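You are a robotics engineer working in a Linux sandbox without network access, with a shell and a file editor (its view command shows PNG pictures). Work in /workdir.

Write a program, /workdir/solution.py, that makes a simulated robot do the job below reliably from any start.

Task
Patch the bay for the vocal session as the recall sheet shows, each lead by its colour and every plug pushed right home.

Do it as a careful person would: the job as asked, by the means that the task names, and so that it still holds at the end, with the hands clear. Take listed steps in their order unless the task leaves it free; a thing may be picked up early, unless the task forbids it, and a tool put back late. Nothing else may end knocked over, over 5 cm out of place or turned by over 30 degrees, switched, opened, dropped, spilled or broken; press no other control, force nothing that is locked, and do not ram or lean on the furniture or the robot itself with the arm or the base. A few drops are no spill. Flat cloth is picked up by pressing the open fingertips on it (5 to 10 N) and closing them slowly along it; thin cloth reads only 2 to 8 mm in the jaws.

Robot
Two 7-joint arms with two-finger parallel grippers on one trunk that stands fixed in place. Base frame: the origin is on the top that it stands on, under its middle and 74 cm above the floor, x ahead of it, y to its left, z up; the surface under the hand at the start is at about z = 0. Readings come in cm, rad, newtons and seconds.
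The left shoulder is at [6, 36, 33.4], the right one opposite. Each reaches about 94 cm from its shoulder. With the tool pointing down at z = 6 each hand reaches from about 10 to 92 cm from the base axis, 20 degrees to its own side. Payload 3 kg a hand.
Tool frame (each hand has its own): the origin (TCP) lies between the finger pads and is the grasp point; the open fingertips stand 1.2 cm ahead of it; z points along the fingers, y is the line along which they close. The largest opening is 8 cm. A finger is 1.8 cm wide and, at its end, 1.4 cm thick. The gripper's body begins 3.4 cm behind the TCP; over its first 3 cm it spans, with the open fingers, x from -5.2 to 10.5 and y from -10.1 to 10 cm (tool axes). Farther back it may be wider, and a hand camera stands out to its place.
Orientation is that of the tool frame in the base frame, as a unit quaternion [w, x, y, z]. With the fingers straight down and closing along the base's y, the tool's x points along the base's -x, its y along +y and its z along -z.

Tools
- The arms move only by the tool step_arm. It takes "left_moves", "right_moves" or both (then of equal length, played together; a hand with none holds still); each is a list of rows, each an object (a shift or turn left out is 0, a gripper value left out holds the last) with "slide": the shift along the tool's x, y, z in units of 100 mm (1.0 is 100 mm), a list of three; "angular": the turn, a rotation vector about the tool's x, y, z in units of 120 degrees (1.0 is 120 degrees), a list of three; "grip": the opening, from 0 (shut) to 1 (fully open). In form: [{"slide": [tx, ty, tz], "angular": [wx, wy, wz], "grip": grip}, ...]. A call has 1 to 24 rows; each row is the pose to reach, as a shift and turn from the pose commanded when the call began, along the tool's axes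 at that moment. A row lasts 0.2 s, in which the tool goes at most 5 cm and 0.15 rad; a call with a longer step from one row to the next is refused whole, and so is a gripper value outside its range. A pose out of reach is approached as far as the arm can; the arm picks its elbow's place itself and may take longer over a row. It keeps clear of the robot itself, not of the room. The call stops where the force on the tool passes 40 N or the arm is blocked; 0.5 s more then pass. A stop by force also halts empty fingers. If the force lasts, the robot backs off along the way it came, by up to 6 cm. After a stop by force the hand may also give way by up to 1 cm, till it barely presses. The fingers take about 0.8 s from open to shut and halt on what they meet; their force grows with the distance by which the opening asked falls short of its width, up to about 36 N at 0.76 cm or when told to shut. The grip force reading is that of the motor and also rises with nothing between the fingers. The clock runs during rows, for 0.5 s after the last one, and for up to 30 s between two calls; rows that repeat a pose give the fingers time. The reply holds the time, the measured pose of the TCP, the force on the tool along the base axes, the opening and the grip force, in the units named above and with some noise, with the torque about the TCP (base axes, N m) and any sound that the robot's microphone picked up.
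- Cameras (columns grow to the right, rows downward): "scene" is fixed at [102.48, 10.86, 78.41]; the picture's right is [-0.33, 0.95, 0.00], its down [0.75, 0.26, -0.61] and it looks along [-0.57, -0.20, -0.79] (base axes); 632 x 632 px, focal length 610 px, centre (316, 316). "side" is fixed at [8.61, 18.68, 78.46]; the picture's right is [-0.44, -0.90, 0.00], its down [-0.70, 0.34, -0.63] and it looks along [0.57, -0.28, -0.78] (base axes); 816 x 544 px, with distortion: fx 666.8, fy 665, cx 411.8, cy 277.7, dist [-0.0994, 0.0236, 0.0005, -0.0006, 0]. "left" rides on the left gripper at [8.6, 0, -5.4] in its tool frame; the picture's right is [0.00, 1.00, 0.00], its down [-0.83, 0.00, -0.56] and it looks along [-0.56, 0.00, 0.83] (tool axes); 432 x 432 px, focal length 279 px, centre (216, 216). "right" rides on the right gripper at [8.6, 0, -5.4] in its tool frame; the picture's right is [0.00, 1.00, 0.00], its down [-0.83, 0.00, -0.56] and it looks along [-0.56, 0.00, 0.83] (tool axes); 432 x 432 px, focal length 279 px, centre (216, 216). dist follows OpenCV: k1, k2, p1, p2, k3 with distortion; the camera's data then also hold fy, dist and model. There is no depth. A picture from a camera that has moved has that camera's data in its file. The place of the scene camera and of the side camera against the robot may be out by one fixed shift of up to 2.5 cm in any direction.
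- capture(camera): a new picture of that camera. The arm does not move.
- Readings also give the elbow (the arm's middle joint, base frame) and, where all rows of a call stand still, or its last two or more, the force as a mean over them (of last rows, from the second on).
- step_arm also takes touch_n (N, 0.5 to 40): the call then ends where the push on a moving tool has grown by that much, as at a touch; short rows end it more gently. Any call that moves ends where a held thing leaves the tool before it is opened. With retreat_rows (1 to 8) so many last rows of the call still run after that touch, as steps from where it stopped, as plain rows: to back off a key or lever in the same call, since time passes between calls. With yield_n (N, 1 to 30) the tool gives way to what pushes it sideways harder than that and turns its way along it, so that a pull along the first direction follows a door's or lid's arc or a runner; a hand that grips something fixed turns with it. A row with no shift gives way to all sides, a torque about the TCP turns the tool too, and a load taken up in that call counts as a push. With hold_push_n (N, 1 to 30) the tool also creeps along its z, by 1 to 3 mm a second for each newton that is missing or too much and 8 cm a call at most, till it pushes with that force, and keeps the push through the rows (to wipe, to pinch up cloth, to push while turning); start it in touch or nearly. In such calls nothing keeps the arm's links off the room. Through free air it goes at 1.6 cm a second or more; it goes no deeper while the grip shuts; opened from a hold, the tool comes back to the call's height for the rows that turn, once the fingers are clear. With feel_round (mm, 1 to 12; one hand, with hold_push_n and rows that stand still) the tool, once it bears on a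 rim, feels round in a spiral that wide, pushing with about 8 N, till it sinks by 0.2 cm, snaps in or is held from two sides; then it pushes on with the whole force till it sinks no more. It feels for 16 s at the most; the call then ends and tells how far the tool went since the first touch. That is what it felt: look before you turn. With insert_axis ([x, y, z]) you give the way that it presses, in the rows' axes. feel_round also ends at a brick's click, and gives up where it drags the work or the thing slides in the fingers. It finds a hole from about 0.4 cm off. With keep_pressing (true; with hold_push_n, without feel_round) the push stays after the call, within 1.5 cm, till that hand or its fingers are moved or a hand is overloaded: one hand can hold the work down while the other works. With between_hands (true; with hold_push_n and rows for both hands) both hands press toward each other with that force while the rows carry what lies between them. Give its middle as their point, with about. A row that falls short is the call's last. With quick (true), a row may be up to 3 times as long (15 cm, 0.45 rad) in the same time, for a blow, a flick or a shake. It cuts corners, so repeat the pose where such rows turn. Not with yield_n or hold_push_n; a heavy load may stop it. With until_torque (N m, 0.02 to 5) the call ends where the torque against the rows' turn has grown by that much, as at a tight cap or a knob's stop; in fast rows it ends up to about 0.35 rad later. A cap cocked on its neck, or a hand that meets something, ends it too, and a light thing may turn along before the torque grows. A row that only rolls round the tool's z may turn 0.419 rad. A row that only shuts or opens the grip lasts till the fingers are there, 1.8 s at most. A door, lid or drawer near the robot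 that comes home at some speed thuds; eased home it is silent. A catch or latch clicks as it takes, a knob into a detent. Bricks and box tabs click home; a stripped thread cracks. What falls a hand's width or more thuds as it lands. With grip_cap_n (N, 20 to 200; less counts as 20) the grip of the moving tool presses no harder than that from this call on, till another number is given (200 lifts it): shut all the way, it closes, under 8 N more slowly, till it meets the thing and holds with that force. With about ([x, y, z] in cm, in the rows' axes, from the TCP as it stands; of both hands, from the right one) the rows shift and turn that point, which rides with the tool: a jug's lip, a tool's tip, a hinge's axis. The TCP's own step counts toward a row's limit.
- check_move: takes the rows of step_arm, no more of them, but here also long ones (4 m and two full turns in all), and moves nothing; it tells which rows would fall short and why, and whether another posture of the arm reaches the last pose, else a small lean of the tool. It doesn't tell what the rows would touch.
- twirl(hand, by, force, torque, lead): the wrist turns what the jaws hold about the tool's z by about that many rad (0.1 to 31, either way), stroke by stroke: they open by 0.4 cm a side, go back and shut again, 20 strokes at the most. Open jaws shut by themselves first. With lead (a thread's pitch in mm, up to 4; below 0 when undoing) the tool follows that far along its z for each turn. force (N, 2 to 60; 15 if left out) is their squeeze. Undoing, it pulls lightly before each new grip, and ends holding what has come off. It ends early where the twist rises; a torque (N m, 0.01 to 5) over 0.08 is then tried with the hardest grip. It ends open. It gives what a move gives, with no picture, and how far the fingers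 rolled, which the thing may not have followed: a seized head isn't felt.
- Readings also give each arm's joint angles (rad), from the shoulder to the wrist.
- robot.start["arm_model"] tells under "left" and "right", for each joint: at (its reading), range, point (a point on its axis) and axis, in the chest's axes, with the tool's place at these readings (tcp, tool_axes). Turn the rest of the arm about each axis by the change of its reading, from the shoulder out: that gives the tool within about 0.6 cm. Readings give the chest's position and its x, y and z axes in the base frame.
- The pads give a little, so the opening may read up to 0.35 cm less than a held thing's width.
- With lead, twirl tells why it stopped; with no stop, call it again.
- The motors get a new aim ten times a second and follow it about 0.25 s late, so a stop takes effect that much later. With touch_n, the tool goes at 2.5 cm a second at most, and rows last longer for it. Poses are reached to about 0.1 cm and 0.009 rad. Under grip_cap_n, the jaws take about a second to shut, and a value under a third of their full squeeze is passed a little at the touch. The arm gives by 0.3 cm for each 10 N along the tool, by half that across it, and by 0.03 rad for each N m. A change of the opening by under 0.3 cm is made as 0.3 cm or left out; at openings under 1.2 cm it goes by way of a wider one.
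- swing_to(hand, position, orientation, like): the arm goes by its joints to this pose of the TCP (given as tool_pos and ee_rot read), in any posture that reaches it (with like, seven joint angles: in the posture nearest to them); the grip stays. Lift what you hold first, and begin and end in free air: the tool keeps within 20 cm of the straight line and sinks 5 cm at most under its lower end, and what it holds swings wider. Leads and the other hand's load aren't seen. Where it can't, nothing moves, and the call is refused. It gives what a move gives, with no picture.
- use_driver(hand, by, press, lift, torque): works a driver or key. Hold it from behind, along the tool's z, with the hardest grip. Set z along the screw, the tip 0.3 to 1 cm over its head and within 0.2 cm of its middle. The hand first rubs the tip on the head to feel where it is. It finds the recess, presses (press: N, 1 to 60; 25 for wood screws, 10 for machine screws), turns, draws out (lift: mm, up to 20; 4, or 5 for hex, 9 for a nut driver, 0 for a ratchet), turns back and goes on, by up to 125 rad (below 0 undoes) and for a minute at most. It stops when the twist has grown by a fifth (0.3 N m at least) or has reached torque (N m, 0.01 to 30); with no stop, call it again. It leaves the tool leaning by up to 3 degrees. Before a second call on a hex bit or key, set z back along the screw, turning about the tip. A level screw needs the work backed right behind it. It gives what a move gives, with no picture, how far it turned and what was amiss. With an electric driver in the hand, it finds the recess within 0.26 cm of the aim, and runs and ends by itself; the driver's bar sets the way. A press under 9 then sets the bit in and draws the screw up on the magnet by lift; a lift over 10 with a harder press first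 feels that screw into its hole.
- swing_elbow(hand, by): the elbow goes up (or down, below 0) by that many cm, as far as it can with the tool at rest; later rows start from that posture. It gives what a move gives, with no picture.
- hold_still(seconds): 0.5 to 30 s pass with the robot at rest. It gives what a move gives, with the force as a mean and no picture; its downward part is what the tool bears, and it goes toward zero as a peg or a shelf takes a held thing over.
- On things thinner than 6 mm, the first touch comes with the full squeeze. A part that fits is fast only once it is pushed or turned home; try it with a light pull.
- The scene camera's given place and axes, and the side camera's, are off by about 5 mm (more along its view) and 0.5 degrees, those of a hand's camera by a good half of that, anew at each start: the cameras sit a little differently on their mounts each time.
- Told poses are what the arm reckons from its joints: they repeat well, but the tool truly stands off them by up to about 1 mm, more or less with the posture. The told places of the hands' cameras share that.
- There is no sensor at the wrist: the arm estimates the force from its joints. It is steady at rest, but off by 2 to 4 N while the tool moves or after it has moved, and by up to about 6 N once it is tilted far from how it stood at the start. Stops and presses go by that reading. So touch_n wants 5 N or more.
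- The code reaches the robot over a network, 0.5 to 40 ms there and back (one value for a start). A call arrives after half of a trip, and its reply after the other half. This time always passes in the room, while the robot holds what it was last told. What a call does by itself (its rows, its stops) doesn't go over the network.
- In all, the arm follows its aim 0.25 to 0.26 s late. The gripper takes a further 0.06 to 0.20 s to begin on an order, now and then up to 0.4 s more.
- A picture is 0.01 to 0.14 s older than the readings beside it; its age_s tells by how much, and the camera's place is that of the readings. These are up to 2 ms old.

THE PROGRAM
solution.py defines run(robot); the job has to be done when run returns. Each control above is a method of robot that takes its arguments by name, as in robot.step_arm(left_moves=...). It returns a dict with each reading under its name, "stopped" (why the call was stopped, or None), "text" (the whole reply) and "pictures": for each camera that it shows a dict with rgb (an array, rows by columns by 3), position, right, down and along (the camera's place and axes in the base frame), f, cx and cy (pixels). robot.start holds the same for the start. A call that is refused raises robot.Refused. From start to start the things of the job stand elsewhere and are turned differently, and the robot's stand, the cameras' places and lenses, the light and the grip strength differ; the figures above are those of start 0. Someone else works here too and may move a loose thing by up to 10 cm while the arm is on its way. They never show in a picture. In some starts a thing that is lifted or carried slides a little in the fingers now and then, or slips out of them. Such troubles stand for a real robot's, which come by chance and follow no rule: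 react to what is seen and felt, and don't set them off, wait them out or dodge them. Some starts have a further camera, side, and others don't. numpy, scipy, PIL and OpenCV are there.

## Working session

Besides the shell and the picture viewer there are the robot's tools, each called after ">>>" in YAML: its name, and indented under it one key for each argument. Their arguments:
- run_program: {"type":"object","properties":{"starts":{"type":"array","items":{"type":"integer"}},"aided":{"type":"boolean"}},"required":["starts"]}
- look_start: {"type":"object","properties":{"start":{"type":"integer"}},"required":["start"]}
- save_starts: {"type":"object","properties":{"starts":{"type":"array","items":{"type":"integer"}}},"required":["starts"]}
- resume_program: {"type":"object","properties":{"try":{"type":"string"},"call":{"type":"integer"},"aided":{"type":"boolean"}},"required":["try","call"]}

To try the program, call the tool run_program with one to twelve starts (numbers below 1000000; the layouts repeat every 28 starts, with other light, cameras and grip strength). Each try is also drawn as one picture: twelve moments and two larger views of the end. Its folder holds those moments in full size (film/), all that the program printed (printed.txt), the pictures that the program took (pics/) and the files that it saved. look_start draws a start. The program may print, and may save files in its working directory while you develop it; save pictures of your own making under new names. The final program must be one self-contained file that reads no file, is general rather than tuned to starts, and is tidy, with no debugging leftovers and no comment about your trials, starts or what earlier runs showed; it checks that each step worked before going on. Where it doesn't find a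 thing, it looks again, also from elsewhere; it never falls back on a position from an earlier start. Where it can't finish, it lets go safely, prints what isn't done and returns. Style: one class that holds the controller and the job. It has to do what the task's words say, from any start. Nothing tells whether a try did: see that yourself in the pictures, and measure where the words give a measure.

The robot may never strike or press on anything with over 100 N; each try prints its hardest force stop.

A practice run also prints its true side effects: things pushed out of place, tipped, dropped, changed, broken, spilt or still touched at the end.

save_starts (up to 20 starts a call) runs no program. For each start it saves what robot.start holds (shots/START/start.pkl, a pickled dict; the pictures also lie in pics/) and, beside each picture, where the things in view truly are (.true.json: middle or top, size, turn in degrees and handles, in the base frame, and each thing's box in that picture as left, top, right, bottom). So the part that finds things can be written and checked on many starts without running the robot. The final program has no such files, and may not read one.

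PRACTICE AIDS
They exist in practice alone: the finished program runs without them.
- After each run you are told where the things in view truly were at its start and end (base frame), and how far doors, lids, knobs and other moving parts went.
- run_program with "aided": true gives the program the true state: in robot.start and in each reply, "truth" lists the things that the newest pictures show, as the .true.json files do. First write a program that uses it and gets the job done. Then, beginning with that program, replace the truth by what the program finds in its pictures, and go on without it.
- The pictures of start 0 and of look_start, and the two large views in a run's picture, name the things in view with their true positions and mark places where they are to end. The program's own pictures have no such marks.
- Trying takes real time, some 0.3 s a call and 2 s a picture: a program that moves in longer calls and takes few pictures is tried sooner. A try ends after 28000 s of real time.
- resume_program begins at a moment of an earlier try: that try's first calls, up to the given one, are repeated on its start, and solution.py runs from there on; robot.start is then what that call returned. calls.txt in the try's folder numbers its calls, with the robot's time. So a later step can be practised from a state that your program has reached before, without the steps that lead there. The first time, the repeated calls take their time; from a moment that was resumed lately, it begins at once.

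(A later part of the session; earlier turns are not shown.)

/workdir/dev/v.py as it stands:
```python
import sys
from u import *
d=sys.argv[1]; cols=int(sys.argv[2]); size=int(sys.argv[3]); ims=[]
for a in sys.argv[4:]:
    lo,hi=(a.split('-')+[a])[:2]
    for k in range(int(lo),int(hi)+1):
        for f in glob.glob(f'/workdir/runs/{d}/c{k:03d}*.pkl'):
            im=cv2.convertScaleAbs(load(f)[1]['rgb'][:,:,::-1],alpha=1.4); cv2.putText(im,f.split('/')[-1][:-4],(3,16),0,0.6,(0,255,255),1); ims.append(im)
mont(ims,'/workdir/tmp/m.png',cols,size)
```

>>> run_program:
  starts: [0,28,56,84]
  aided: true

```text
start 0: the program ran to its end; ended at 93 s after 73 calls; force stops 4, the hardest at 43 N; side effects: pb green a is still touched; pb green lead is still touched; picture: runs/011_start0/film.png
truly, at the start (base frame, cm): green jack lead middle [55.4, 0.6, 0.4]; green jack plug middle [57.2, -9.2, 0.7], turned 179.0 degrees; green jack plug middle [53.2, -9.2, 0.7], turned 179.0 degrees; red jack lead middle [37.6, 5.6, 0.4]; red jack plug middle [39.9, -4.1, 0.7], turned -178.0 degrees; red jack plug middle [36.0, -4.2, 0.7], turned -178.0 degrees; yellow jack lead middle [76.4, -1.5, 0.4]; yellow jack plug middle [76.5, -11.5, 0.7], turned 169.0 degrees; yellow jack plug middle [72.6, -10.7, 0.7], turned 169.0 degrees; purple jack lead middle [33.9, -4.1, 0.3]; purple jack plug middle [35.4, -14.2, 0.7], turned 163.0 degrees; purple jack plug middle [31.6, -13.0, 0.7], turned 163.0 degrees; orange jack lead middle [46.0, 1.2, 0.4]; orange jack plug middle [49.0, -8.3, 0.7], turned -174.0 degrees; orange jack plug middle [45.0, -8.8, 0.7], turned -174.0 degrees; white jack lead middle [62.8, 7.4, 0.4]
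truly, at the end (base frame, cm): green jack lead middle [59.0, -17.9, 14.9]; green jack plug middle [53.5, -19.0, 9.2], turned 7.0 degrees; green jack plug middle [58.8, -14.4, 3.3], turned 8.0 degrees; red jack lead middle [37.6, 5.6, 0.4]; red jack plug middle [39.9, -4.1, 0.7], turned -178.0 degrees; red jack plug middle [36.0, -4.2, 0.7], turned -178.0 degrees; yellow jack lead middle [76.4, -1.5, 0.4]; yellow jack plug middle [76.5, -11.5, 0.7], turned 169.0 degrees; yellow jack plug middle [72.6, -10.7, 0.7], turned 169.0 degrees; purple jack lead middle [33.9, -4.1, 0.3]; purple jack plug middle [35.4, -14.2, 0.7], turned 163.0 degrees; purple jack plug middle [31.6, -13.0, 0.7], turned 163.0 degrees; orange jack lead middle [46.0, 1.2, 0.4]; orange jack plug middle [49.0, -8.3, 0.7], turned -174.0 degrees; orange jack plug middle [45.0, -8.8, 0.7], turned -174.0 degrees; white jack lead middle [62.8, 7.4, 0.4]

start 28: the program ran to its end; ended at 132 s after 101 calls; force stops 2, the hardest at 40 N; side effects: pb green a is still touched; pb green lead is still touched; picture: runs/011_start28/film.png
truly, at the start (base frame, cm): green jack lead middle [55.4, 0.6, 0.4]; green jack plug middle [57.2, -9.2, 0.7], turned 179.0 degrees; green jack plug middle [53.2, -9.2, 0.7], turned 179.0 degrees; red jack lead middle [37.6, 5.6, 0.4]; red jack plug middle [39.9, -4.1, 0.7], turned -178.0 degrees; red jack plug middle [36.0, -4.2, 0.7], turned -178.0 degrees; yellow jack lead middle [76.4, -1.5, 0.4]; yellow jack plug middle [76.5, -11.5, 0.7], turned 169.0 degrees; yellow jack plug middle [72.6, -10.7, 0.7], turned 169.0 degrees; purple jack lead middle [33.9, -4.1, 0.3]; purple jack plug middle [35.4, -14.2, 0.7], turned 163.0 degrees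; purple jack plug middle [31.6, -13.0, 0.7], turned 163.0 degrees; orange jack lead middle [46.0, 1.2, 0.4]; orange jack plug middle [49.0, -8.3, 0.7], turned -174.0 degrees; orange jack plug middle [45.0, -8.8, 0.7], turned -174.0 degrees; white jack lead middle [62.8, 7.4, 0.4]
truly, at the end (base frame, cm): green jack lead middle [59.1, -17.8, 14.9]; green jack plug middle [53.6, -18.9, 9.6], turned 11.0 degrees; green jack plug middle [58.3, -14.4, 3.3], turned 2.0 degrees; red jack lead middle [37.6, 5.6, 0.4]; red jack plug middle [39.9, -4.1, 0.7], turned -178.0 degrees; red jack plug middle [36.0, -4.2, 0.7], turned -178.0 degrees; yellow jack lead middle [76.4, -1.5, 0.4]; yellow jack plug middle [76.5, -11.5, 0.7], turned 169.0 degrees; yellow jack plug middle [72.6, -10.7, 0.7], turned 169.0 degrees; purple jack lead middle [33.9, -4.1, 0.3]; purple jack plug middle [35.4, -14.2, 0.7], turned 163.0 degrees; purple jack plug middle [31.6, -13.0, 0.7], turned 163.0 degrees; orange jack lead middle [46.0, 1.2, 0.4]; orange jack plug middle [49.0, -8.3, 0.7], turned -174.0 degrees; orange jack plug middle [45.0, -8.8, 0.7], turned -174.0 degrees; white jack lead middle [62.8, 7.4, 0.4]

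start 56: the program ran to its end; ended at 124 s after 93 calls; force stops 4, the hardest at 46 N; side effects: pb green a is still touched; pb green lead is still touched; picture: runs/011_start56/film.png
truly, at the start (base frame, cm): green jack lead middle [55.4, 0.6, 0.4]; green jack plug middle [57.2, -9.2, 0.7], turned 179.0 degrees; green jack plug middle [53.2, -9.2, 0.7], turned 179.0 degrees; red jack lead middle [37.6, 5.6, 0.4]; red jack plug middle [39.9, -4.1, 0.7], turned -178.0 degrees; red jack plug middle [36.0, -4.2, 0.7], turned -178.0 degrees; yellow jack lead middle [76.4, -1.5, 0.4]; yellow jack plug middle [76.5, -11.5, 0.7], turned 169.0 degrees; yellow jack plug middle [72.6, -10.7, 0.7], turned 169.0 degrees; purple jack lead middle [33.9, -4.1, 0.3]; purple jack plug middle [35.4, -14.2, 0.7], turned 163.0 degrees; purple jack plug middle [31.6, -13.0, 0.7], turned 163.0 degrees; orange jack lead middle [46.0, 1.2, 0.4]; orange jack plug middle [49.0, -8.3, 0.7], turned -174.0 degrees; orange jack plug middle [45.0, -8.8, 0.7], turned -174.0 degrees; white jack lead middle [62.8, 7.4, 0.4]
truly, at the end (base frame, cm): green jack lead middle [59.0, -17.6, 14.9]; green jack plug middle [53.7, -18.9, 9.5], turned 8.0 degrees; green jack plug middle [58.2, -14.4, 3.3], turned 5.0 degrees; red jack lead middle [37.6, 5.6, 0.4]; red jack plug middle [39.9, -4.1, 0.7], turned -178.0 degrees; red jack plug middle [36.0, -4.2, 0.7], turned -178.0 degrees; yellow jack lead middle [76.4, -1.5, 0.4]; yellow jack plug middle [76.5, -11.5, 0.7], turned 169.0 degrees; yellow jack plug middle [72.6, -10.7, 0.7], turned 169.0 degrees; purple jack lead middle [33.9, -4.1, 0.3]; purple jack plug middle [35.4, -14.2, 0.7], turned 163.0 degrees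; purple jack plug middle [31.6, -13.0, 0.7], turned 163.0 degrees; orange jack lead middle [46.0, 1.2, 0.4]; orange jack plug middle [49.0, -8.3, 0.7], turned -174.0 degrees; orange jack plug middle [45.0, -8.8, 0.7], turned -174.0 degrees; white jack lead middle [62.8, 7.4, 0.4]

start 84: the program ran to its end; ended at 68 s after 46 calls; force stops 0; side effects: pb green a is still touched; pb green lead is still touched; picture: runs/011_start84/film.png
truly, at the start (base frame, cm): green jack lead middle [55.4, 0.6, 0.4]; green jack plug middle [57.2, -9.2, 0.7], turned 179.0 degrees; green jack plug middle [53.2, -9.2, 0.7], turned 179.0 degrees; red jack lead middle [37.6, 5.6, 0.4]; red jack plug middle [39.9, -4.1, 0.7], turned -178.0 degrees; red jack plug middle [36.0, -4.2, 0.7], turned -178.0 degrees; yellow jack lead middle [76.4, -1.5, 0.4]; yellow jack plug middle [76.5, -11.5, 0.7], turned 169.0 degrees; yellow jack plug middle [72.6, -10.7, 0.7], turned 169.0 degrees; purple jack lead middle [33.9, -4.1, 0.3]; purple jack plug middle [35.4, -14.2, 0.7], turned 163.0 degrees; purple jack plug middle [31.6, -13.0, 0.7], turned 163.0 degrees; orange jack lead middle [46.0, 1.2, 0.4]; orange jack plug middle [49.0, -8.3, 0.7], turned -174.0 degrees; orange jack plug middle [45.0, -8.8, 0.7], turned -174.0 degrees; white jack lead middle [62.8, 7.4, 0.4]
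truly, at the end (base frame, cm): green jack lead middle [58.9, -17.6, 15.0]; green jack plug middle [53.6, -19.1, 9.4], turned -1.0 degrees; green jack plug middle [58.5, -14.4, 3.3], turned 5.0 degrees; red jack lead middle [37.6, 5.6, 0.4]; red jack plug middle [39.9, -4.1, 0.7], turned -178.0 degrees; red jack plug middle [36.0, -4.2, 0.7], turned -178.0 degrees; yellow jack lead middle [76.4, -1.5, 0.4]; yellow jack plug middle [76.5, -11.5, 0.7], turned 169.0 degrees; yellow jack plug middle [72.6, -10.7, 0.7], turned 169.0 degrees; purple jack lead middle [33.9, -4.1, 0.3]; purple jack plug middle [35.4, -14.2, 0.7], turned 163.0 degrees; purple jack plug middle [31.6, -13.0, 0.7], turned 163.0 degrees; orange jack lead middle [46.0, 1.2, 0.4]; orange jack plug middle [49.0, -8.3, 0.7], turned -174.0 degrees; orange jack plug middle [45.0, -8.8, 0.7], turned -174.0 degrees; white jack lead middle [62.7, 7.4, 0.4]
```

```bash
cd /workdir; for d in runs/011_*; do echo $d; tail -n +5 $d/log.txt | cut -c1-260 | sed 's/  */ /g'; done | head -c 16000
```

```text
runs/011_start0
 t 10.2 left [57.22, -7.92, 3.43] F [0.9, -0.1, 0.5] w 2.61 0.0 
1.7 t 11.5 left [57.19, -7.93, 1.67] F [0.4, -1.0, 0.9] w 2.61 0.2 
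1.55 t 12.8 left [57.22, -7.92, 1.57] F [0.3, -0.9, 0.9] w 2.61 0.1 
1.45 t 14.1 left [57.21, -7.94, 1.5] F [0.0, -1.5, 2.4] w 2.6 0.0 
1.35 t 15.4 left [57.21, -7.94, 1.5] F [-0.6, -0.9, 3.9] w 2.6 0.0 
 t 16.4 left [57.21, -7.89, 1.5] F [-0.8, -0.9, 5.9] w 1.26 35.8 
=== offset (0, 0) inhand [-0.01 -0.76 -1.26] F0 [-0.1 0. -0.3]
above cmd [ 53.61 -18.19 10.16] pos [53.55, -18.21, 10.14] F [ 0.7 -0.3 0.3] plug [ 53.6 -19. 8.9] 0 
2.8 cmd [ 53.61 -18.19 9.46] pos [53.59, -18.19, 9.47] F [0.5 0.3 1.3] plug [ 53.6 -19. 8.2] 0 
2.5 cmd [ 53.61 -18.19 9.16] pos [53.56, -18.21, 9.18] F [0.1 2. 1.4] plug [ 53.6 -19. 7.9] 1 
2.0 cmd [ 53.61 -18.19 8.66] pos [53.56, -18.19, 8.69] F [ 1.3 -0.3 3.1] plug [ 53.6 -19. 7.4] 1 
1.5 cmd [ 53.61 -18.19 8.16] pos [53.53, -18.16, 8.22] F [ 1.6 -0.4 2.7] plug [ 53.6 -18.9 6.9] 1 
(1.2, 10) cmd [ 53.61 -18.27 7.64] pos [53.55, -18.19, 7.99] F [-1.7 3.3 9.1] plug [ 53.6 -19. 6.7] 1 
(1, 15) cmd [ 53.61 -18.3 7.32] pos [53.56, -18.2, 7.92] F [-3. 4.3 13.5] plug [ 53.6 -19. 6.6] 1 
(0.8, 20) cmd [ 53.61 -18.34 7.01] pos [53.57, -18.18, 7.86] F [-6. 8.4 19.3] plug [ 53.6 -19. 6.6] 1 
(0.4, 20) cmd [ 53.61 -18.34 6.61] pos [53.55, -18.21, 7.73] F [-7.6 9.9 24.4] plug [ 53.6 -19. 6.5] 1 
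(0, 20) cmd [ 53.61 -18.34 6.21] pos [53.56, -18.23, 7.68] F [-10. 11.4 32.3] plug [ 53.6 -19. 6.4] 2 
fell short
(0, 26) cmd [ 53.56 -18.24 7.66] pos [53.56, -18.24, 7.66] F [-10.7 12.4 34.6] plug [ 53.6 -19. 6.4] 2 
(0, 32) cmd [ 53.54 -18.1 7.21] pos [53.54, -18.1, 7.21] F [ 2.7 1.5 -8.1] plug [ 53.6 -18.9 6. ] 0 stopped in row 2 (left hand): the force on the tool passed its limit at 42 N (the readings are from after the stop); the commanded pose is now the mea 
(0, 0) cmd [ 53.61 -18.19 6.66] pos [53.56, -18.16, 7.32] F [-2.4 6.4 3.7] plug [ 53.6 -18.9 6.1] 1 
('pull', 0.2) cmd [ 53.61 -18.19 6.86] pos [53.57, -18.17, 7.32] F [-2.2 6.4 1.8] plug [ 53.6 -18.9 6.1] 1 
('pull', 0.4) cmd [ 53.61 -18.19 7.06] pos [53.56, -18.17, 7.32] F [-1. 5.3 -2.1] plug [ 53.6 -18.9 6.1] 1 
('pull', 0.6) cmd [ 53.61 -18.19 7.26] pos [53.56, -18.17, 7.32] F [ 0.2 4.3 -6.4] plug [ 53.6 -18.9 6.1] 1 
('pull', 0.8) cmd [ 53.61 -18.19 7.46] pos [53.56, -18.17, 7.33] F [ 1.3 3.4 -10.2] plug [ 53.6 -18.9 6.1] 1 
('pull', 1.0) cmd [ 53.61 -18.19 7.66] pos [53.55, -18.17, 7.5] F [ 0.9 3.7 -11.4] plug [ 53.6 -18.9 6.2] 1 
('pull', 1.3) cmd [ 53.61 -18.19 7.96] pos [53.57, -18.27, 8.17] F [ 1.2 2.7 -6.9] plug [ 53.6 -19. 6.9] 2 
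('pull', 1.6) cmd [ 53.61 -18.19 8.26] pos [53.61, -18.39, 8.96] F [-0.9 0.9 0.9] plug [ 53.6 -19.1 7.7] 4 
=== offset (0.1, 0) inhand [-0.04 -0.72 -1.25] F0 [ 1.6 -1.3 0.9]
above cmd [ 53.74 -18.23 10.15] pos [53.76, -18.36, 10.52] F [-0.7 -0.4 0.2] plug [ 53.8 -19.1 9.3] 4 
2.8 cmd [ 53.74 -18.23 9.45] pos [53.77, -18.37, 9.87] F [-0.8 0. -0.5] plug [ 53.8 -19.1 8.6] 4 
2.5 cmd [ 53.74 -18.23 9.15] pos [53.77, -18.35, 9.52] F [-0.9 -0.2 0.7] plug [ 53.8 -19.1 8.3] 4 
2.0 cmd [ 53.74 -18.23 8.65] pos [53.65, -18.37, 8.97] F [-2.9 -0.4 -0.6] plug [ 53.6 -19.1 7.7] 4 
1.5 cmd [ 53.74 -18.23 8.15] pos [53.63, -18.37, 8.74] F [-4.8 1. 5.8] plug [ 53.6 -19.1 7.5] 4 
(1.2, 10) cmd [ 53.64 -18.3 7.63] pos [53.62, -18.35, 8.61] F [-5.7 2.2 13.5] plug [ 53.6 -19.1 7.3] 4 
(1, 15) cmd [ 53.64 -18.34 7.31] pos [53.62, -18.36, 8.57] F [-8.6 5.7 19.6] plug [ 53.6 -19.1 7.3] 4 
fell short
(0.8, 20) cmd [ 53.63 -18.37 8.56] pos [53.63, -18.37, 8.56] F [-10. 7. 25.7] plug [ 53.6 -19.1 7.3] 4 
(0.4, 20) cmd [ 53.63 -18.32 8.62] pos [53.63, -18.32, 8.62] F [-3.9 1.6 2.7] plug [ 53.6 -19. 7.4] 3 stopped in row 4 (left hand): the force on the tool passed its limit at 43 N (the readings are from after the stop); the commanded pose is now the mea 
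(0, 20) cmd [ 53.59 -18.18 7.92] pos [53.59, -18.18, 7.92] F [-4.2 1.5 2. ] plug [ 53.6 -18.9 6.8] 1 stopped in row 9 (left hand): the force on the tool passed its limit at 42 N (the readings are from after the stop); the commanded pose is now the mea 
(0, 26) cmd [ 53.6 -18.17 7.73] pos [53.6, -18.17, 7.73] F [-4.2 2.4 3.9] plug [ 53.6 -18.9 6.6] 1 stopped in row 8 (left hand): the force on the tool passed its limit at 40 N (the readings are from after the stop); the commanded pose is now the mea 
(0, 32) cmd [ 53.64 -18.47 5.93] pos [53.58, -18.22, 6.55] F [-12.4 12. 20. ] plug [ 53.6 -19. 5.4] 2 
(0, 0) cmd [ 53.64 -18.23 6.65] pos [53.57, -18.22, 6.55] F [-5.3 4. 3.7] plug [ 53.6 -19. 5.4] 2 
=== offset (0.2, 0) inhand [-0.07 -0.71 -1.08] F0 [ 1.2 -0.2 1.7]
above cmd [ 53.87 -18.24 9.98] pos [53.89, -18.3, 9.82] F [-0.3 0.3 0.3] plug [ 53.9 -19. 8.7] 2 
2.8 cmd [ 53.87 -18.24 9.28] pos [53.87, -18.33, 9.5] F [-2.7 1.4 8.9] plug [ 53.9 -19. 8.4] 2 
2.5 cmd [ 53.87 -18.24 8.98] pos [53.88, -18.33, 9.5] F [-4.3 2.8 14.9] plug [ 53.9 -19. 8.4] 2 
=== offset (0.3, 0) inhand [ 0.03 -0.7 -1.08] F0 [ 0.7 -0.4 1.2]
above cmd [ 53.87 -18.25 9.98] pos [53.85, -18.27, 9.76] F [ 0.6 -0.6 0.4] plug [ 53.8 -19. 8.6] 2 
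2.8 cmd [ 53.87 -18.25 9.28] pos [53.87, -18.24, 9.49] F [-0.9 0.8 8.7] plug [ 53.8 -19. 8.4] 2 
2.5 cmd [ 53.87 -18.25 8.98] pos [53.87, -18.24, 9.49] F [-2.5 2.2 14.8] plug [ 53.9 -19. 8.4] 2 
165.98982405662537
runs/011_start28
 t 10.5 left [57.23, -7.89, 3.45] F [-3.0, 1.3, 1.8] w 2.62 0.1 
1.7 t 11.8 left [57.23, -7.88, 1.71] F [-3.3, 1.8, 1.1] w 2.62 0.0 
1.55 t 13.2 left [57.26, -7.89, 1.56] F [-3.4, 1.2, 0.8] w 2.62 0.1 
1.45 t 14.5 left [57.24, -7.89, 1.47] F [-3.5, 1.9, -0.7] w 2.62 0.0 
1.35 t 15.8 left [57.24, -7.89, 1.47] F [-4.0, 2.2, 1.9] w 2.62 0.1 
 t 16.7 left [57.25, -7.87, 1.47] F [-3.5, 2.1, 3.5] w 1.25 28.7 
=== offset (0, 0) inhand [-0.05 -0.84 -1.27] F0 [-3. 1.5 0.1]
above cmd [ 53.65 -18.11 10.17] pos [53.62, -18.12, 10.15] F [1.2 0. 1.6] plug [ 53.6 -19. 8.9] 0 
2.8 cmd [ 53.65 -18.11 9.47] pos [53.62, -18.13, 9.48] F [ 0.4 -0.8 0.9] plug [ 53.6 -19. 8.2] 0 
2.5 cmd [ 53.65 -18.11 9.17] pos [53.63, -18.08, 9.21] F [-0.1 2. 1.5] plug [ 53.6 -18.9 8. ] 0 
2.0 cmd [ 53.65 -18.11 8.67] pos [53.61, -18.08, 8.75] F [-0.2 0. 1.7] plug [ 53.6 -18.9 7.5] 0 
1.5 cmd [ 53.65 -18.11 8.17] pos [53.63, -18.08, 8.44] F [-1. 1.6 6.9] plug [ 53.6 -18.9 7.2] 0 
(1.2, 10) cmd [ 53.65 -18.18 7.65] pos [53.63, -18.09, 7.88] F [-1.9 3.2 6.8] plug [ 53.6 -18.9 6.6] 0 
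(1, 15) cmd [ 53.65 -18.22 7.33] pos [53.62, -18.15, 7.8] F [-3.6 3.9 10.4] plug [ 53.6 -18.9 6.5] 1 
(0.8, 20) cmd [ 53.65 -18.26 7.02] pos [53.64, -18.14, 7.7] F [-5. 5.4 15.5] plug [ 53.6 -18.9 6.5] 1 
(0.4, 20) cmd [ 53.65 -18.26 6.62] pos [53.63, -18.12, 7.17] F [-4. 5.5 13.2] plug [ 53.6 -18.9 6. ] 1 
(0, 20) cmd [ 53.65 -18.26 6.22] pos [53.63, -18.12, 6.83] F [-4.1 5.5 13.3] plug [ 53.6 -18.9 5.6] 1 
(0, 26) cmd [ 53.65 -18.3 6.08] pos [53.65, -18.14, 6.65] F [-3.1 6.7 12. ] plug [ 53.6 -18.9 5.4] 1 
(0, 32) cmd [ 53.65 -18.35 5.95] pos [53.65, -18.15, 6.65] F [-4.1 7.7 14.3] plug [ 53.6 -18.9 5.4] 1 
(0, 0) cmd [ 53.65 -18.11 6.67] pos [53.65, -18.14, 6.65] F [ 1. 0.2 -2.6] plug [ 53.6 -18.9 5.4] 1 
('pull', 0.2) cmd [ 53.65 -18.11 6.87] pos [53.64, -18.15, 6.67] F [ 1.4 1.5 -10.1] plug [ 53.6 -18.9 5.4] 1 
('pull', 0.4) cmd [ 53.65 -18.11 7.07] pos [53.61, -18.14, 6.88] F [ 1.4 1.8 -10.2] plug [ 53.6 -19. 5.6] 1 
('pull', 0.6) cmd [ 53.65 -18.11 7.27] pos [53.63, -18.16, 7.08] F [ 0.9 1.3 -9.7] plug [ 53.6 -19. 5.8] 1 
('pull', 0.8) cmd [ 53.65 -18.11 7.47] pos [53.64, -18.15, 7.22] F [ -0.6 2.1 -10.3] plug [ 53.6 -19. 6. ] 1 
('pull', 1.0) cmd [ 53.65 -18.11 7.67] pos [53.63, -18.16, 7.48] F [ 1. 3. -10.] plug [ 53.6 -19. 6.3] 1 
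('pull', 1.3) cmd [ 53.65 -18.11 7.97] pos [53.64, -18.19, 8.09] F [-0.5 2.5 -2.8] plug [ 53.6 -19. 6.9] 1 
('pull', 1.6) cmd [ 53.65 -18.11 8.27] pos [53.66, -18.17, 8.37] F [-0.8 3. -3.5] plug [ 53.6 -19. 7.1] 2 
=== offset (0, 0.15) inhand [-0.09 -0.73 -1.27] F0 [-2.1 0.6 0.4]
above cmd [ 53.69 -18.07 10.17] pos [53.66, -18.08, 10.21] F [0. 0.8 0.1] plug [ 53.6 -18.8 9. ] 3 
2.8 cmd [ 53.69 -18.07 9.47] pos [53.65, -18.09, 9.48] F [-0.8 -0.1 2.4] plug [ 53.6 -18.9 8.3] 3 
2.5 cmd [ 53.69 -18.07 9.17] pos [53.65, -18.21, 9.27] F [-0.8 -2.2 2. ] plug [ 53.6 -19. 8. ] 2 
2.0 cmd [ 53.69 -18.07 8.67] pos [53.63, -18.11, 8.69] F [-1. -1.7 1.1] plug [ 53.6 -18.9 7.5] 1 
1.5 cmd [ 53.69 -18.07 8.17] pos [53.63, -18.14, 8.46] F [-2.5 -0.1 4.4] plug [ 53.6 -19. 7.2] 1 
(1.2, 10) cmd [ 53.69 -18.3 7.65] pos [53.66, -18.18, 7.96] F [-3.7 2.9 7.6] plug [ 53.6 -19. 6.7] 2 
(1, 15) cmd [ 53.69 -18.33 7.33] pos [53.67, -18.18, 7.91] F [-7.4 7.6 14.4] plug [ 53.6 -19. 6.7] 2 
(0.8, 20) cmd [ 53.69 -18.37 7.02] pos [53.69, -18.17, 7.91] F [-7. 8.4 18.8] plug [ 53.6 -19. 6.7] 2 
(0.4, 20) cmd [ 53.69 -18.37 6.62] pos [53.7, -18.17, 7.9] F [-9.5 10.7 26.7] plug [ 53.6 -19. 6.7] 2 
(0, 20) cmd [ 53.69 -18.37 6.22] pos [53.65, -18.25, 7.39] F [-10.4 9.7 25.5] plug [ 53.6 -19. 6.4] 2 
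(0, 26) cmd [ 53.69 -18.42 6.08] pos [53.65, -18.25, 7.38] F [-12.9 11.8 29.8] plug [ 53.6 -19. 6.4] 2 
(0, 32) cmd [ 53.69 -18.46 5.95] pos [53.65, -18.28, 7.35] F [-13.1 14.6 31. ] plug [ 53.6 -19. 6.4] 2 
(0, 0) cmd [ 53.69 -18.22 6.67] pos [53.64, -18.27, 7.34] F [-6.1 4. 15.9] plug [ 53.6 -19. 6.4] 2 
=== offset (0, -0.15) inhand [-0.1 -0.73 -0.98] F0 [-2.2 0.9 1. ]
above cmd [ 53.7 -18.37 9.88] pos [53.65, -18.45, 9.95] F [-0.1 0.1 -0.8] plug [ 53.6 -19.2 9. ] 2 
2.8 cmd [ 53.7 -18.37 9.18] pos [53.67, -18.47, 9.23] F [-0.6 0.6 1. ] plug [ 53.6 -19.2 8.3] 2 
2.5 cmd [ 53.7 -18.37 8.88] pos [53.69, -18.42, 9.17] F [-2. 2.5 4.3] plug [ 53.6 -19.1 8.2] 2 
2.0 cmd [ 53.7 -18.37 8.38] pos [53.69, -18.41, 9.17] F [-4.6 4.7 14.2] plug [ 53.6 -19.1 8.2] 1 
=== offset (0, 0.25) inhand [-0.08 -0.65 -0.93] F0 [-2.2 2.2 0.5]
above cmd [ 53.68 -18.05 9.83] pos [53.65, -18.12, 9.88] F [ 0.7 -1.7 0. ] plug [ 53.6 -18.8 9. ] 2 
2.8 cmd [ 53.68 -18.05 9.13] pos [53.65, -18.12, 9.27] F [ 0.1 -1.2 0. ] plug [ 53.6 -18.8 8.3] 2 
2.5 cmd [ 53.68 -18.05 8.83] pos [53.65, -18.25, 9.09] F [ 0.7 -2.3 3.5] plug [ 53.6 -18.9 8.2] 2 
2.0 cmd [ 53.68 -18.05 8.33] pos [53.66, -18.15, 8.42] F [-2.1 -3.6 1.1] plug [ 53.6 -18.9 7.5] 1 
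1.5 cmd [ 53.68 -18.05 7.83] pos [53.62, -18.17, 8.14] F [-0.5 -3.5 5.3] plug [ 53.6 -18.9 7.2] 0 
(1.2, 10) cmd [ 53.68 -18.38 7.31] pos [53.65, -18.23, 7.59] F [-4. 3.4 5.2] plug [ 53.6 -18.9 6.7] 1 
(1, 15) cmd [ 53.68 -18.41 6.99] pos [53.65, -18.21, 7.52] F [-5.6 5.8 10.8] plug [ 53.6 -18.9 6.6] 1 
(0.8, 20) cmd [ 53.68 -18.45 6.68] pos [53.65, -18.22, 7.49] F [-8.7 9.2 16.4] plug [ 53.6 -19. 6.6] 1 
(0.4, 20) cmd [ 53.68 -18.45 6.28] pos [53.67, -18.26, 7.4] F [-8.3 8.2 23.6] plug [ 53.6 -19. 6.5] 1 
(0, 20) cmd [ 53.68 -18.45 5.88] pos [53.61, -18.24, 6.6] F [-7.4 8.1 15. ] plug [ 53.6 -18.9 5.7] 1 
(0, 26) cmd [ 53.68 -18.5 5.75] pos [53.63, -18.24, 6.49] F [-8.9 10.1 16.6] plug [ 53.6 -18.9 5.6] 1 
(0, 32) cmd [ 53.62 -18.23 6.44] pos [53.62, -18.23, 6.44] F [-1.2 -1.3 1.7] plug [ 53.6 -18.9 5.6] 1 stopped in row 3 (left hand): the force on the tool passed its limit at 40 N (the readings are from after the stop); the commanded pose is now the mea 
(0, 0) cmd [ 53.68 -18.3 6.33] pos [53.63, -18.23, 6.44] F [-3.4 2. 4.3] plug [ 53.6 -18.9 5.6] 1 
=== offset (0, -0.25) inhand [-0.07 -0.65 -0.93] F0 [-2.6 1.6 0.1]
above cmd [ 53.67 -18.55 9.83] pos [53.66, -18.53, 9.8] F [-0.6 0.1 0.2] plug [ 53.6 -19.2 8.9] 3 
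2.8 cmd [ 53.67 -18.55 9.13] pos [53.69, -18.57, 9.13] F [ 0. -0.3 1.4] plug [ 53.6 -19.2 8.2] 3 
2.5 cmd [ 53.67 -18.55 8.83] pos [53.69, -18.46, 8.79] F [ 0.1 1.2 -0.4] plug [ 53.6 -19.1 7.9] 4 
2.0 cmd [ 53.67 -18.55 8.33] pos [53.65, -18.51, 8.42] F [-0.1 -0.4 3. ] plug [ 53.6 -19.1 7.5] 5 
1.5 cmd [ 53.67 -18.55 7.83] pos [53.65, -18.5, 8.39] F [-2.5 1.5 12.2] plug [ 53.6 -19.1 7.5] 5 
(1.2, 10) cmd [ 53.67 -18.38 7.31] pos [53.65, -18.48, 8.27] F [-5.6 1. 20.4] plug [ 53.6 -19.1 7.4] 4 
(1, 15) cmd [ 53.67 -18.41 6.99] pos [53.65, -18.45, 8.22] F [-7.3 2.6 26.5] plug [ 53.6 -19.1 7.3] 4 
fell short
(0.8, 20) cmd [ 53.66 -18.46 8.19] pos [53.66, -18.46, 8.19] F [-7.9 5.5 31.5] plug [ 53.6 -19.1 7.3] 4 
(0.4, 20) cmd [ 53.63 -18.36 6.45] pos [53.63, -18.36, 6.45] F [0.1 1.3 2.1] plug [ 53.6 -18.9 5.9] 1 stopped in row 8 (left hand): the force on the tool passed its limit at 40 N (the readings are from after the stop); the commanded pose is now the mea 
(0, 20) cmd [ 53.67 -18.45 5.88] pos [53.63, -18.36, 6.45] F [-4.4 5.9 14.8] plug [ 53.6 -18.9 5.9] 1 
(0, 26) cmd [ 53.67 -18.5 5.75] pos [53.63, -18.36, 6.45] F [-5. 6.2 16.9] plug [ 53.6 -18.9 5.9] 1 
(0, 32) cmd [ 53.67 -18.54 5.61] pos [53.63, -18.36, 6.44] F [-8. 10. 21.7] plug [ 53.6 -18.9 5.9] 1 
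(0, 0) cmd [ 53.67 -18.3 6.33] pos [53.63, -18.36, 6.45] F [-2.3 1.5 6.3] plug [ 53.6 -18.9 5.9] 1 
242.04339957237244
runs/011_start56
 t 10.3 left [57.2, -7.88, 3.46] F [-0.3, 0.0, 1.7] w 2.59 0.0 
1.7 t 11.6 left [57.25, -7.89, 1.73] F [-0.3, -0.1, 1.2] w 2.59 0.0 
1.55 t 12.9 left [57.21, -7.89, 1.58] F [-1.7, 0.2, 0.2] w 2.59 0.0 
1.45 t 14.2 left [57.25, -7.91, 1.5] F [-1.2, 0.1, 1.5] w 2.59 0.3 
1.35 t 15.6 left [57.25, -7.91, 1.5] F [-1.6, 0.3, 3.3] w 2.56 0.0 
 t 16.7 left [57.27, -7.88, 1.5] F [-2.3, 0.9, 6.8] w 1.25 44.9 
=== offset (0, 0) inhand [-0.06 -0.85 -1.17] F0 [-1.3 -1. 0.1]
above cmd [ 53.66 -18.1 10.07] pos [53.66, -18.09, 10.1] F [0.4 1.9 1.1] plug [ 53.5 -19. 8.9] 0 
2.8 cmd [ 53.66 -18.1 9.37] pos [53.65, -18.07, 9.38] F [0.5 1.1 1.1] plug [ 53.5 -19. 8.2] 0 
2.5 cmd [ 53.66 -18.1 9.07] pos [53.63, -18.05, 9.08] F [0.5 3.9 1.1] plug [ 53.5 -18.9 7.9] 0 
2.0 cmd [ 53.66 -18.1 8.57] pos [53.66, -18.07, 8.64] F [0.9 0.9 2.6] plug [ 53.6 -18.9 7.4] 0 
1.5 cmd [ 53.66 -18.1 8.07] pos [53.64, -18.05, 8.18] F [-0.7 1.7 3. ] plug [ 53.6 -18.9 7. ] 0 
(1.2, 10) cmd [ 53.66 -18.17 7.55] pos [53.64, -18.08, 7.8] F [-1.2 6.3 6.7] plug [ 53.6 -18.9 6.6] 1 
(1, 15) cmd [ 53.66 -18.21 7.23] pos [53.68, -18.07, 7.73] F [-2.9 6.2 10.7] plug [ 53.6 -18.9 6.5] 1 
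(0.8, 20) cmd [ 53.66 -18.25 6.92] pos [53.66, -18.08, 7.65] F [-4.5 9. 16. ] plug [ 53.6 -18.9 6.4] 1 
(0.4, 20) cmd [ 53.66 -18.25 6.52] pos [53.65, -18.09, 7.14] F [-3.7 7.9 15.6] plug [ 53.6 -18.9 6. ] 1 
(0, 20) cmd [ 53.66 -18.25 6.12] pos [53.68, -18.09, 6.83] F [-5.1 10. 15.9] plug [ 53.6 -18.9 5.6] 1 
(0, 26) cmd [ 53.66 -18.29 5.99] pos [53.69, -18.11, 6.6] F [-4.8 8.2 13.9] plug [ 53.6 -18.9 5.4] 1 
(0, 32) cmd [ 53.66 -18.34 5.85] pos [53.69, -18.11, 6.6] F [-5.3 9. 16.2] plug [ 53.6 -18.9 5.4] 1 
(0, 0) cmd [ 53.66 -18.1 6.57] pos [53.68, -18.1, 6.6] F [0.1 0.7 0.2] plug [ 53.6 -18.9 5.4] 1 
('pull', 0.2) cmd [ 53.66 -18.1 6.77] pos [53.69, -18.12, 6.61] F [ 0.1 1.3 -6.7] plug [ 53.6 -19. 5.4] 2 
('pull', 0.4) cmd [ 53.66 -18.1 6.97] pos [53.67, -18.12, 6.65] F [ 0.7 2.5 -12.4] plug [ 53.6 -19. 5.5] 2 
('pull', 0.6) cmd [ 53.66 -18.1 7.17] pos [53.67, -18.13, 6.85] F [ 1.2 3. -12.6] plug [ 53.6 -19. 5.7] 2 
('pull', 0.8) cmd [ 53.66 -18.1 7.37] pos [53.66, -18.13, 7.05] F [ 1.6 3.8 -12. ] plug [ 53.6 -19. 5.9] 2 
('pull', 1.0) cmd [ 53.66 -18.1 7.57] pos [53.68, -18.12, 7.29] F [ 1.2 4.2 -12.6] plug [ 53.6 -19. 6.1] 2 
('pull', 1.3) cmd [ 53.66 -18.1 7.87] pos [53.68, -18.16, 7.98] F [-0.3 3.3 -3.6] plug [ 53.6 -19. 6.8] 2 
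('pull', 1.6) cmd [ 53.66 -18.1 8.17] pos [53.67, -18.17, 8.23] F [-0.3 4.2 -3.1] plug [ 53.6 -19. 7. ] 2 
=== offset (-0.15, 0) inhand [-0.12 -0.76 -1.16] F0 [-1.2 -0.6 0.8]
above cmd [ 53.57 -18.19 10.06] pos [53.58, -18.22, 10.09] F [ 0. 0.8 -0.2] plug [ 53.5 -19. 8.9] 3 
2.8 cmd [ 53.57 -18.19 9.36] pos [53.61, -18.19, 9.39] F [ 1.2 -0.6 0.2] plug [ 53.5 -19. 8.2] 3 
2.5 cmd [ 53.57 -18.19 9.06] pos [53.67, -18.25, 9.11] F [ 2.5 -2.6 -0.8] plug [ 53.6 -19.1 7.9] 3 
2.0 cmd [ 53.57 -18.19 8.56] pos [53.64, -18.2, 8.67] F [ 3.4 -2.1 1.2] plug [ 53.6 -19. 7.5] 2 
1.5 cmd [ 53.57 -18.19 8.06] pos [53.65, -18.19, 8.45] F [1.9 1.5 7.8] plug [ 53.6 -19. 7.3] 2 
(1.2, 10) cmd [ 53.72 -18.27 7.54] pos [53.68, -18.18, 8.1] F [-2. 6.7 11.9] plug [ 53.6 -19. 6.9] 2 
(1, 15) cmd [ 53.72 -18
```

```bash
cd /workdir; tail -n +10 runs/011_start84/log.txt | grep -v '^right_\|^chest\|elbow\|joint' | cut -c1-420 | sed 's/  */ /g'
```

```text
 t 16.5 left [57.28, -7.83, 1.49] F [-1.5, 1.5, 5.0] w 1.25 42.0 
=== offset (0, 0) inhand [-0.04 -0.78 -1.39] F0 [ 0.3 -0.8 -0.3]
above cmd [ 53.64 -18.17 10.29] pos [53.67, -18.18, 10.32] F [ 0. 0. -0.2] plug [ 53.7 -19. 8.9] 1 
feel cmd [ 53.56 -18.11 6.8 ] pos [53.56, -18.11, 6.8] F [-0.9 -0.2 1.5] plug [ 53.6 -18.9 5.4] 0 stopped in row 4 (left hand): it sank and bears again, or is held from two sides; the commanded pose is now the measured one 
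time_s: 32.0
left_tool_pos: [53.56, -18.11, 6.8]
left_ee_rot: [0.28, 0.652, 0.648, -0.279]
left_contact_force: [-0.6, -1.0, 1.2]
left_mean force: [-1.62, 0.04, 8.75]
left_torque: [0.52, -0.11, 0.08]
left_gripper_width: 1.25
left_grip_force: 41.6
the left tool went since the first touch: [-0.07, 0.06, -1.91]
('pull', 0.2) cmd [ 53.64 -18.17 6.99] pos [53.57, -18.13, 6.81] F [-1.7 2.2 -4.3] plug [ 53.6 -18.9 5.4] 0 
('pull', 0.4) cmd [ 53.64 -18.17 7.19] pos [53.56, -18.15, 6.89] F [-1.4 2.6 -8.2] plug [ 53.6 -18.9 5.5] 0 
('pull', 0.6) cmd [ 53.64 -18.17 7.39] pos [53.55, -18.16, 7.09] F [-1.4 2.8 -9.1] plug [ 53.6 -18.9 5.7] 0 
('pull', 0.8) cmd [ 53.64 -18.17 7.59] pos [53.55, -18.14, 7.27] F [-1.3 2.6 -9.6] plug [ 53.6 -18.9 5.9] 0 
('pull', 1.0) cmd [ 53.64 -18.17 7.79] pos [53.57, -18.15, 7.44] F [-1.5 2.6 -9.9] plug [ 53.6 -18.9 6. ] 0 
('pull', 1.3) cmd [ 53.64 -18.17 8.09] pos [53.55, -18.14, 7.78] F [ -1.4 3.1 -10.1] plug [ 53.6 -18.9 6.4] 0 
('pull', 1.6) cmd [ 53.64 -18.17 8.39] pos [53.57, -18.18, 8.4] F [-2.2 4.7 -4.4] plug [ 53.6 -18.9 7. ] 1 
=== offset (0.3, 0) inhand [-0.02 -0.72 -1.39] F0 [ 1.1 -0.4 -1.9]
above cmd [ 53.92 -18.23 10.29] pos [53.86, -18.24, 10.28] F [-0.2 -0.2 2. ] plug [ 53.9 -19. 8.9] 1 
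feel cmd [ 53.54 -18.14 6.76] pos [53.54, -18.14, 6.76] F [-1.3 0.4 3.1] plug [ 53.6 -18.9 5.4] 0 stopped in row 4 (left hand): it sank and bears again, or is held from two sides; the commanded pose is now the measured one 
time_s: 52.6
left_tool_pos: [53.54, -18.14, 6.76]
left_ee_rot: [0.29, 0.648, 0.64, -0.292]
left_contact_force: [-0.2, 0.0, 1.2]
left_mean force: [-1.56, 1.67, 10.66]
left_torque: [0.51, -0.22, 0.12]
left_gripper_width: 1.25
left_grip_force: 42.1
the left tool went since the first touch: [-0.33, 0.11, -3.03]
=== offset (0, 0.5) inhand [-0.01 -0.7 -1.34] F0 [ 1.3 -1.2 -0.6]
above cmd [ 53.61 -17.75 10.24] pos [53.65, -17.73, 10.21] F [ 1.3 -0.8 0.4] plug [ 53.6 -18.5 8.9] 1 
feel cmd [ 53.53 -18.13 6.74] pos [53.53, -18.13, 6.74] F [-0.1 -0.6 1.4] plug [ 53.5 -18.9 5.4] 0 stopped in row 4 (left hand): it sank and bears again, or is held from two sides; the commanded pose is now the measured one 
time_s: 65.4
left_tool_pos: [53.53, -18.13, 6.74]
left_ee_rot: [0.294, 0.645, 0.639, -0.298]
left_contact_force: [1.2, -1.8, 0.8]
left_mean force: [0.63, 0.0, 8.63]
left_torque: [0.32, -0.12, 0.2]
left_gripper_width: 1.25
left_grip_force: 41.9
the left tool went since the first touch: [-0.11, -0.4, -3.02]
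107.64092659950256
```

```bash
cd /workdir/dev; python3 v.py 005_start0 3 560 0 2 4 7 8 9; cp ../tmp/m.png ../tmp/m1.png; python3 v.py 011_start84 2 800 1 2
```

```text
(no output)
```

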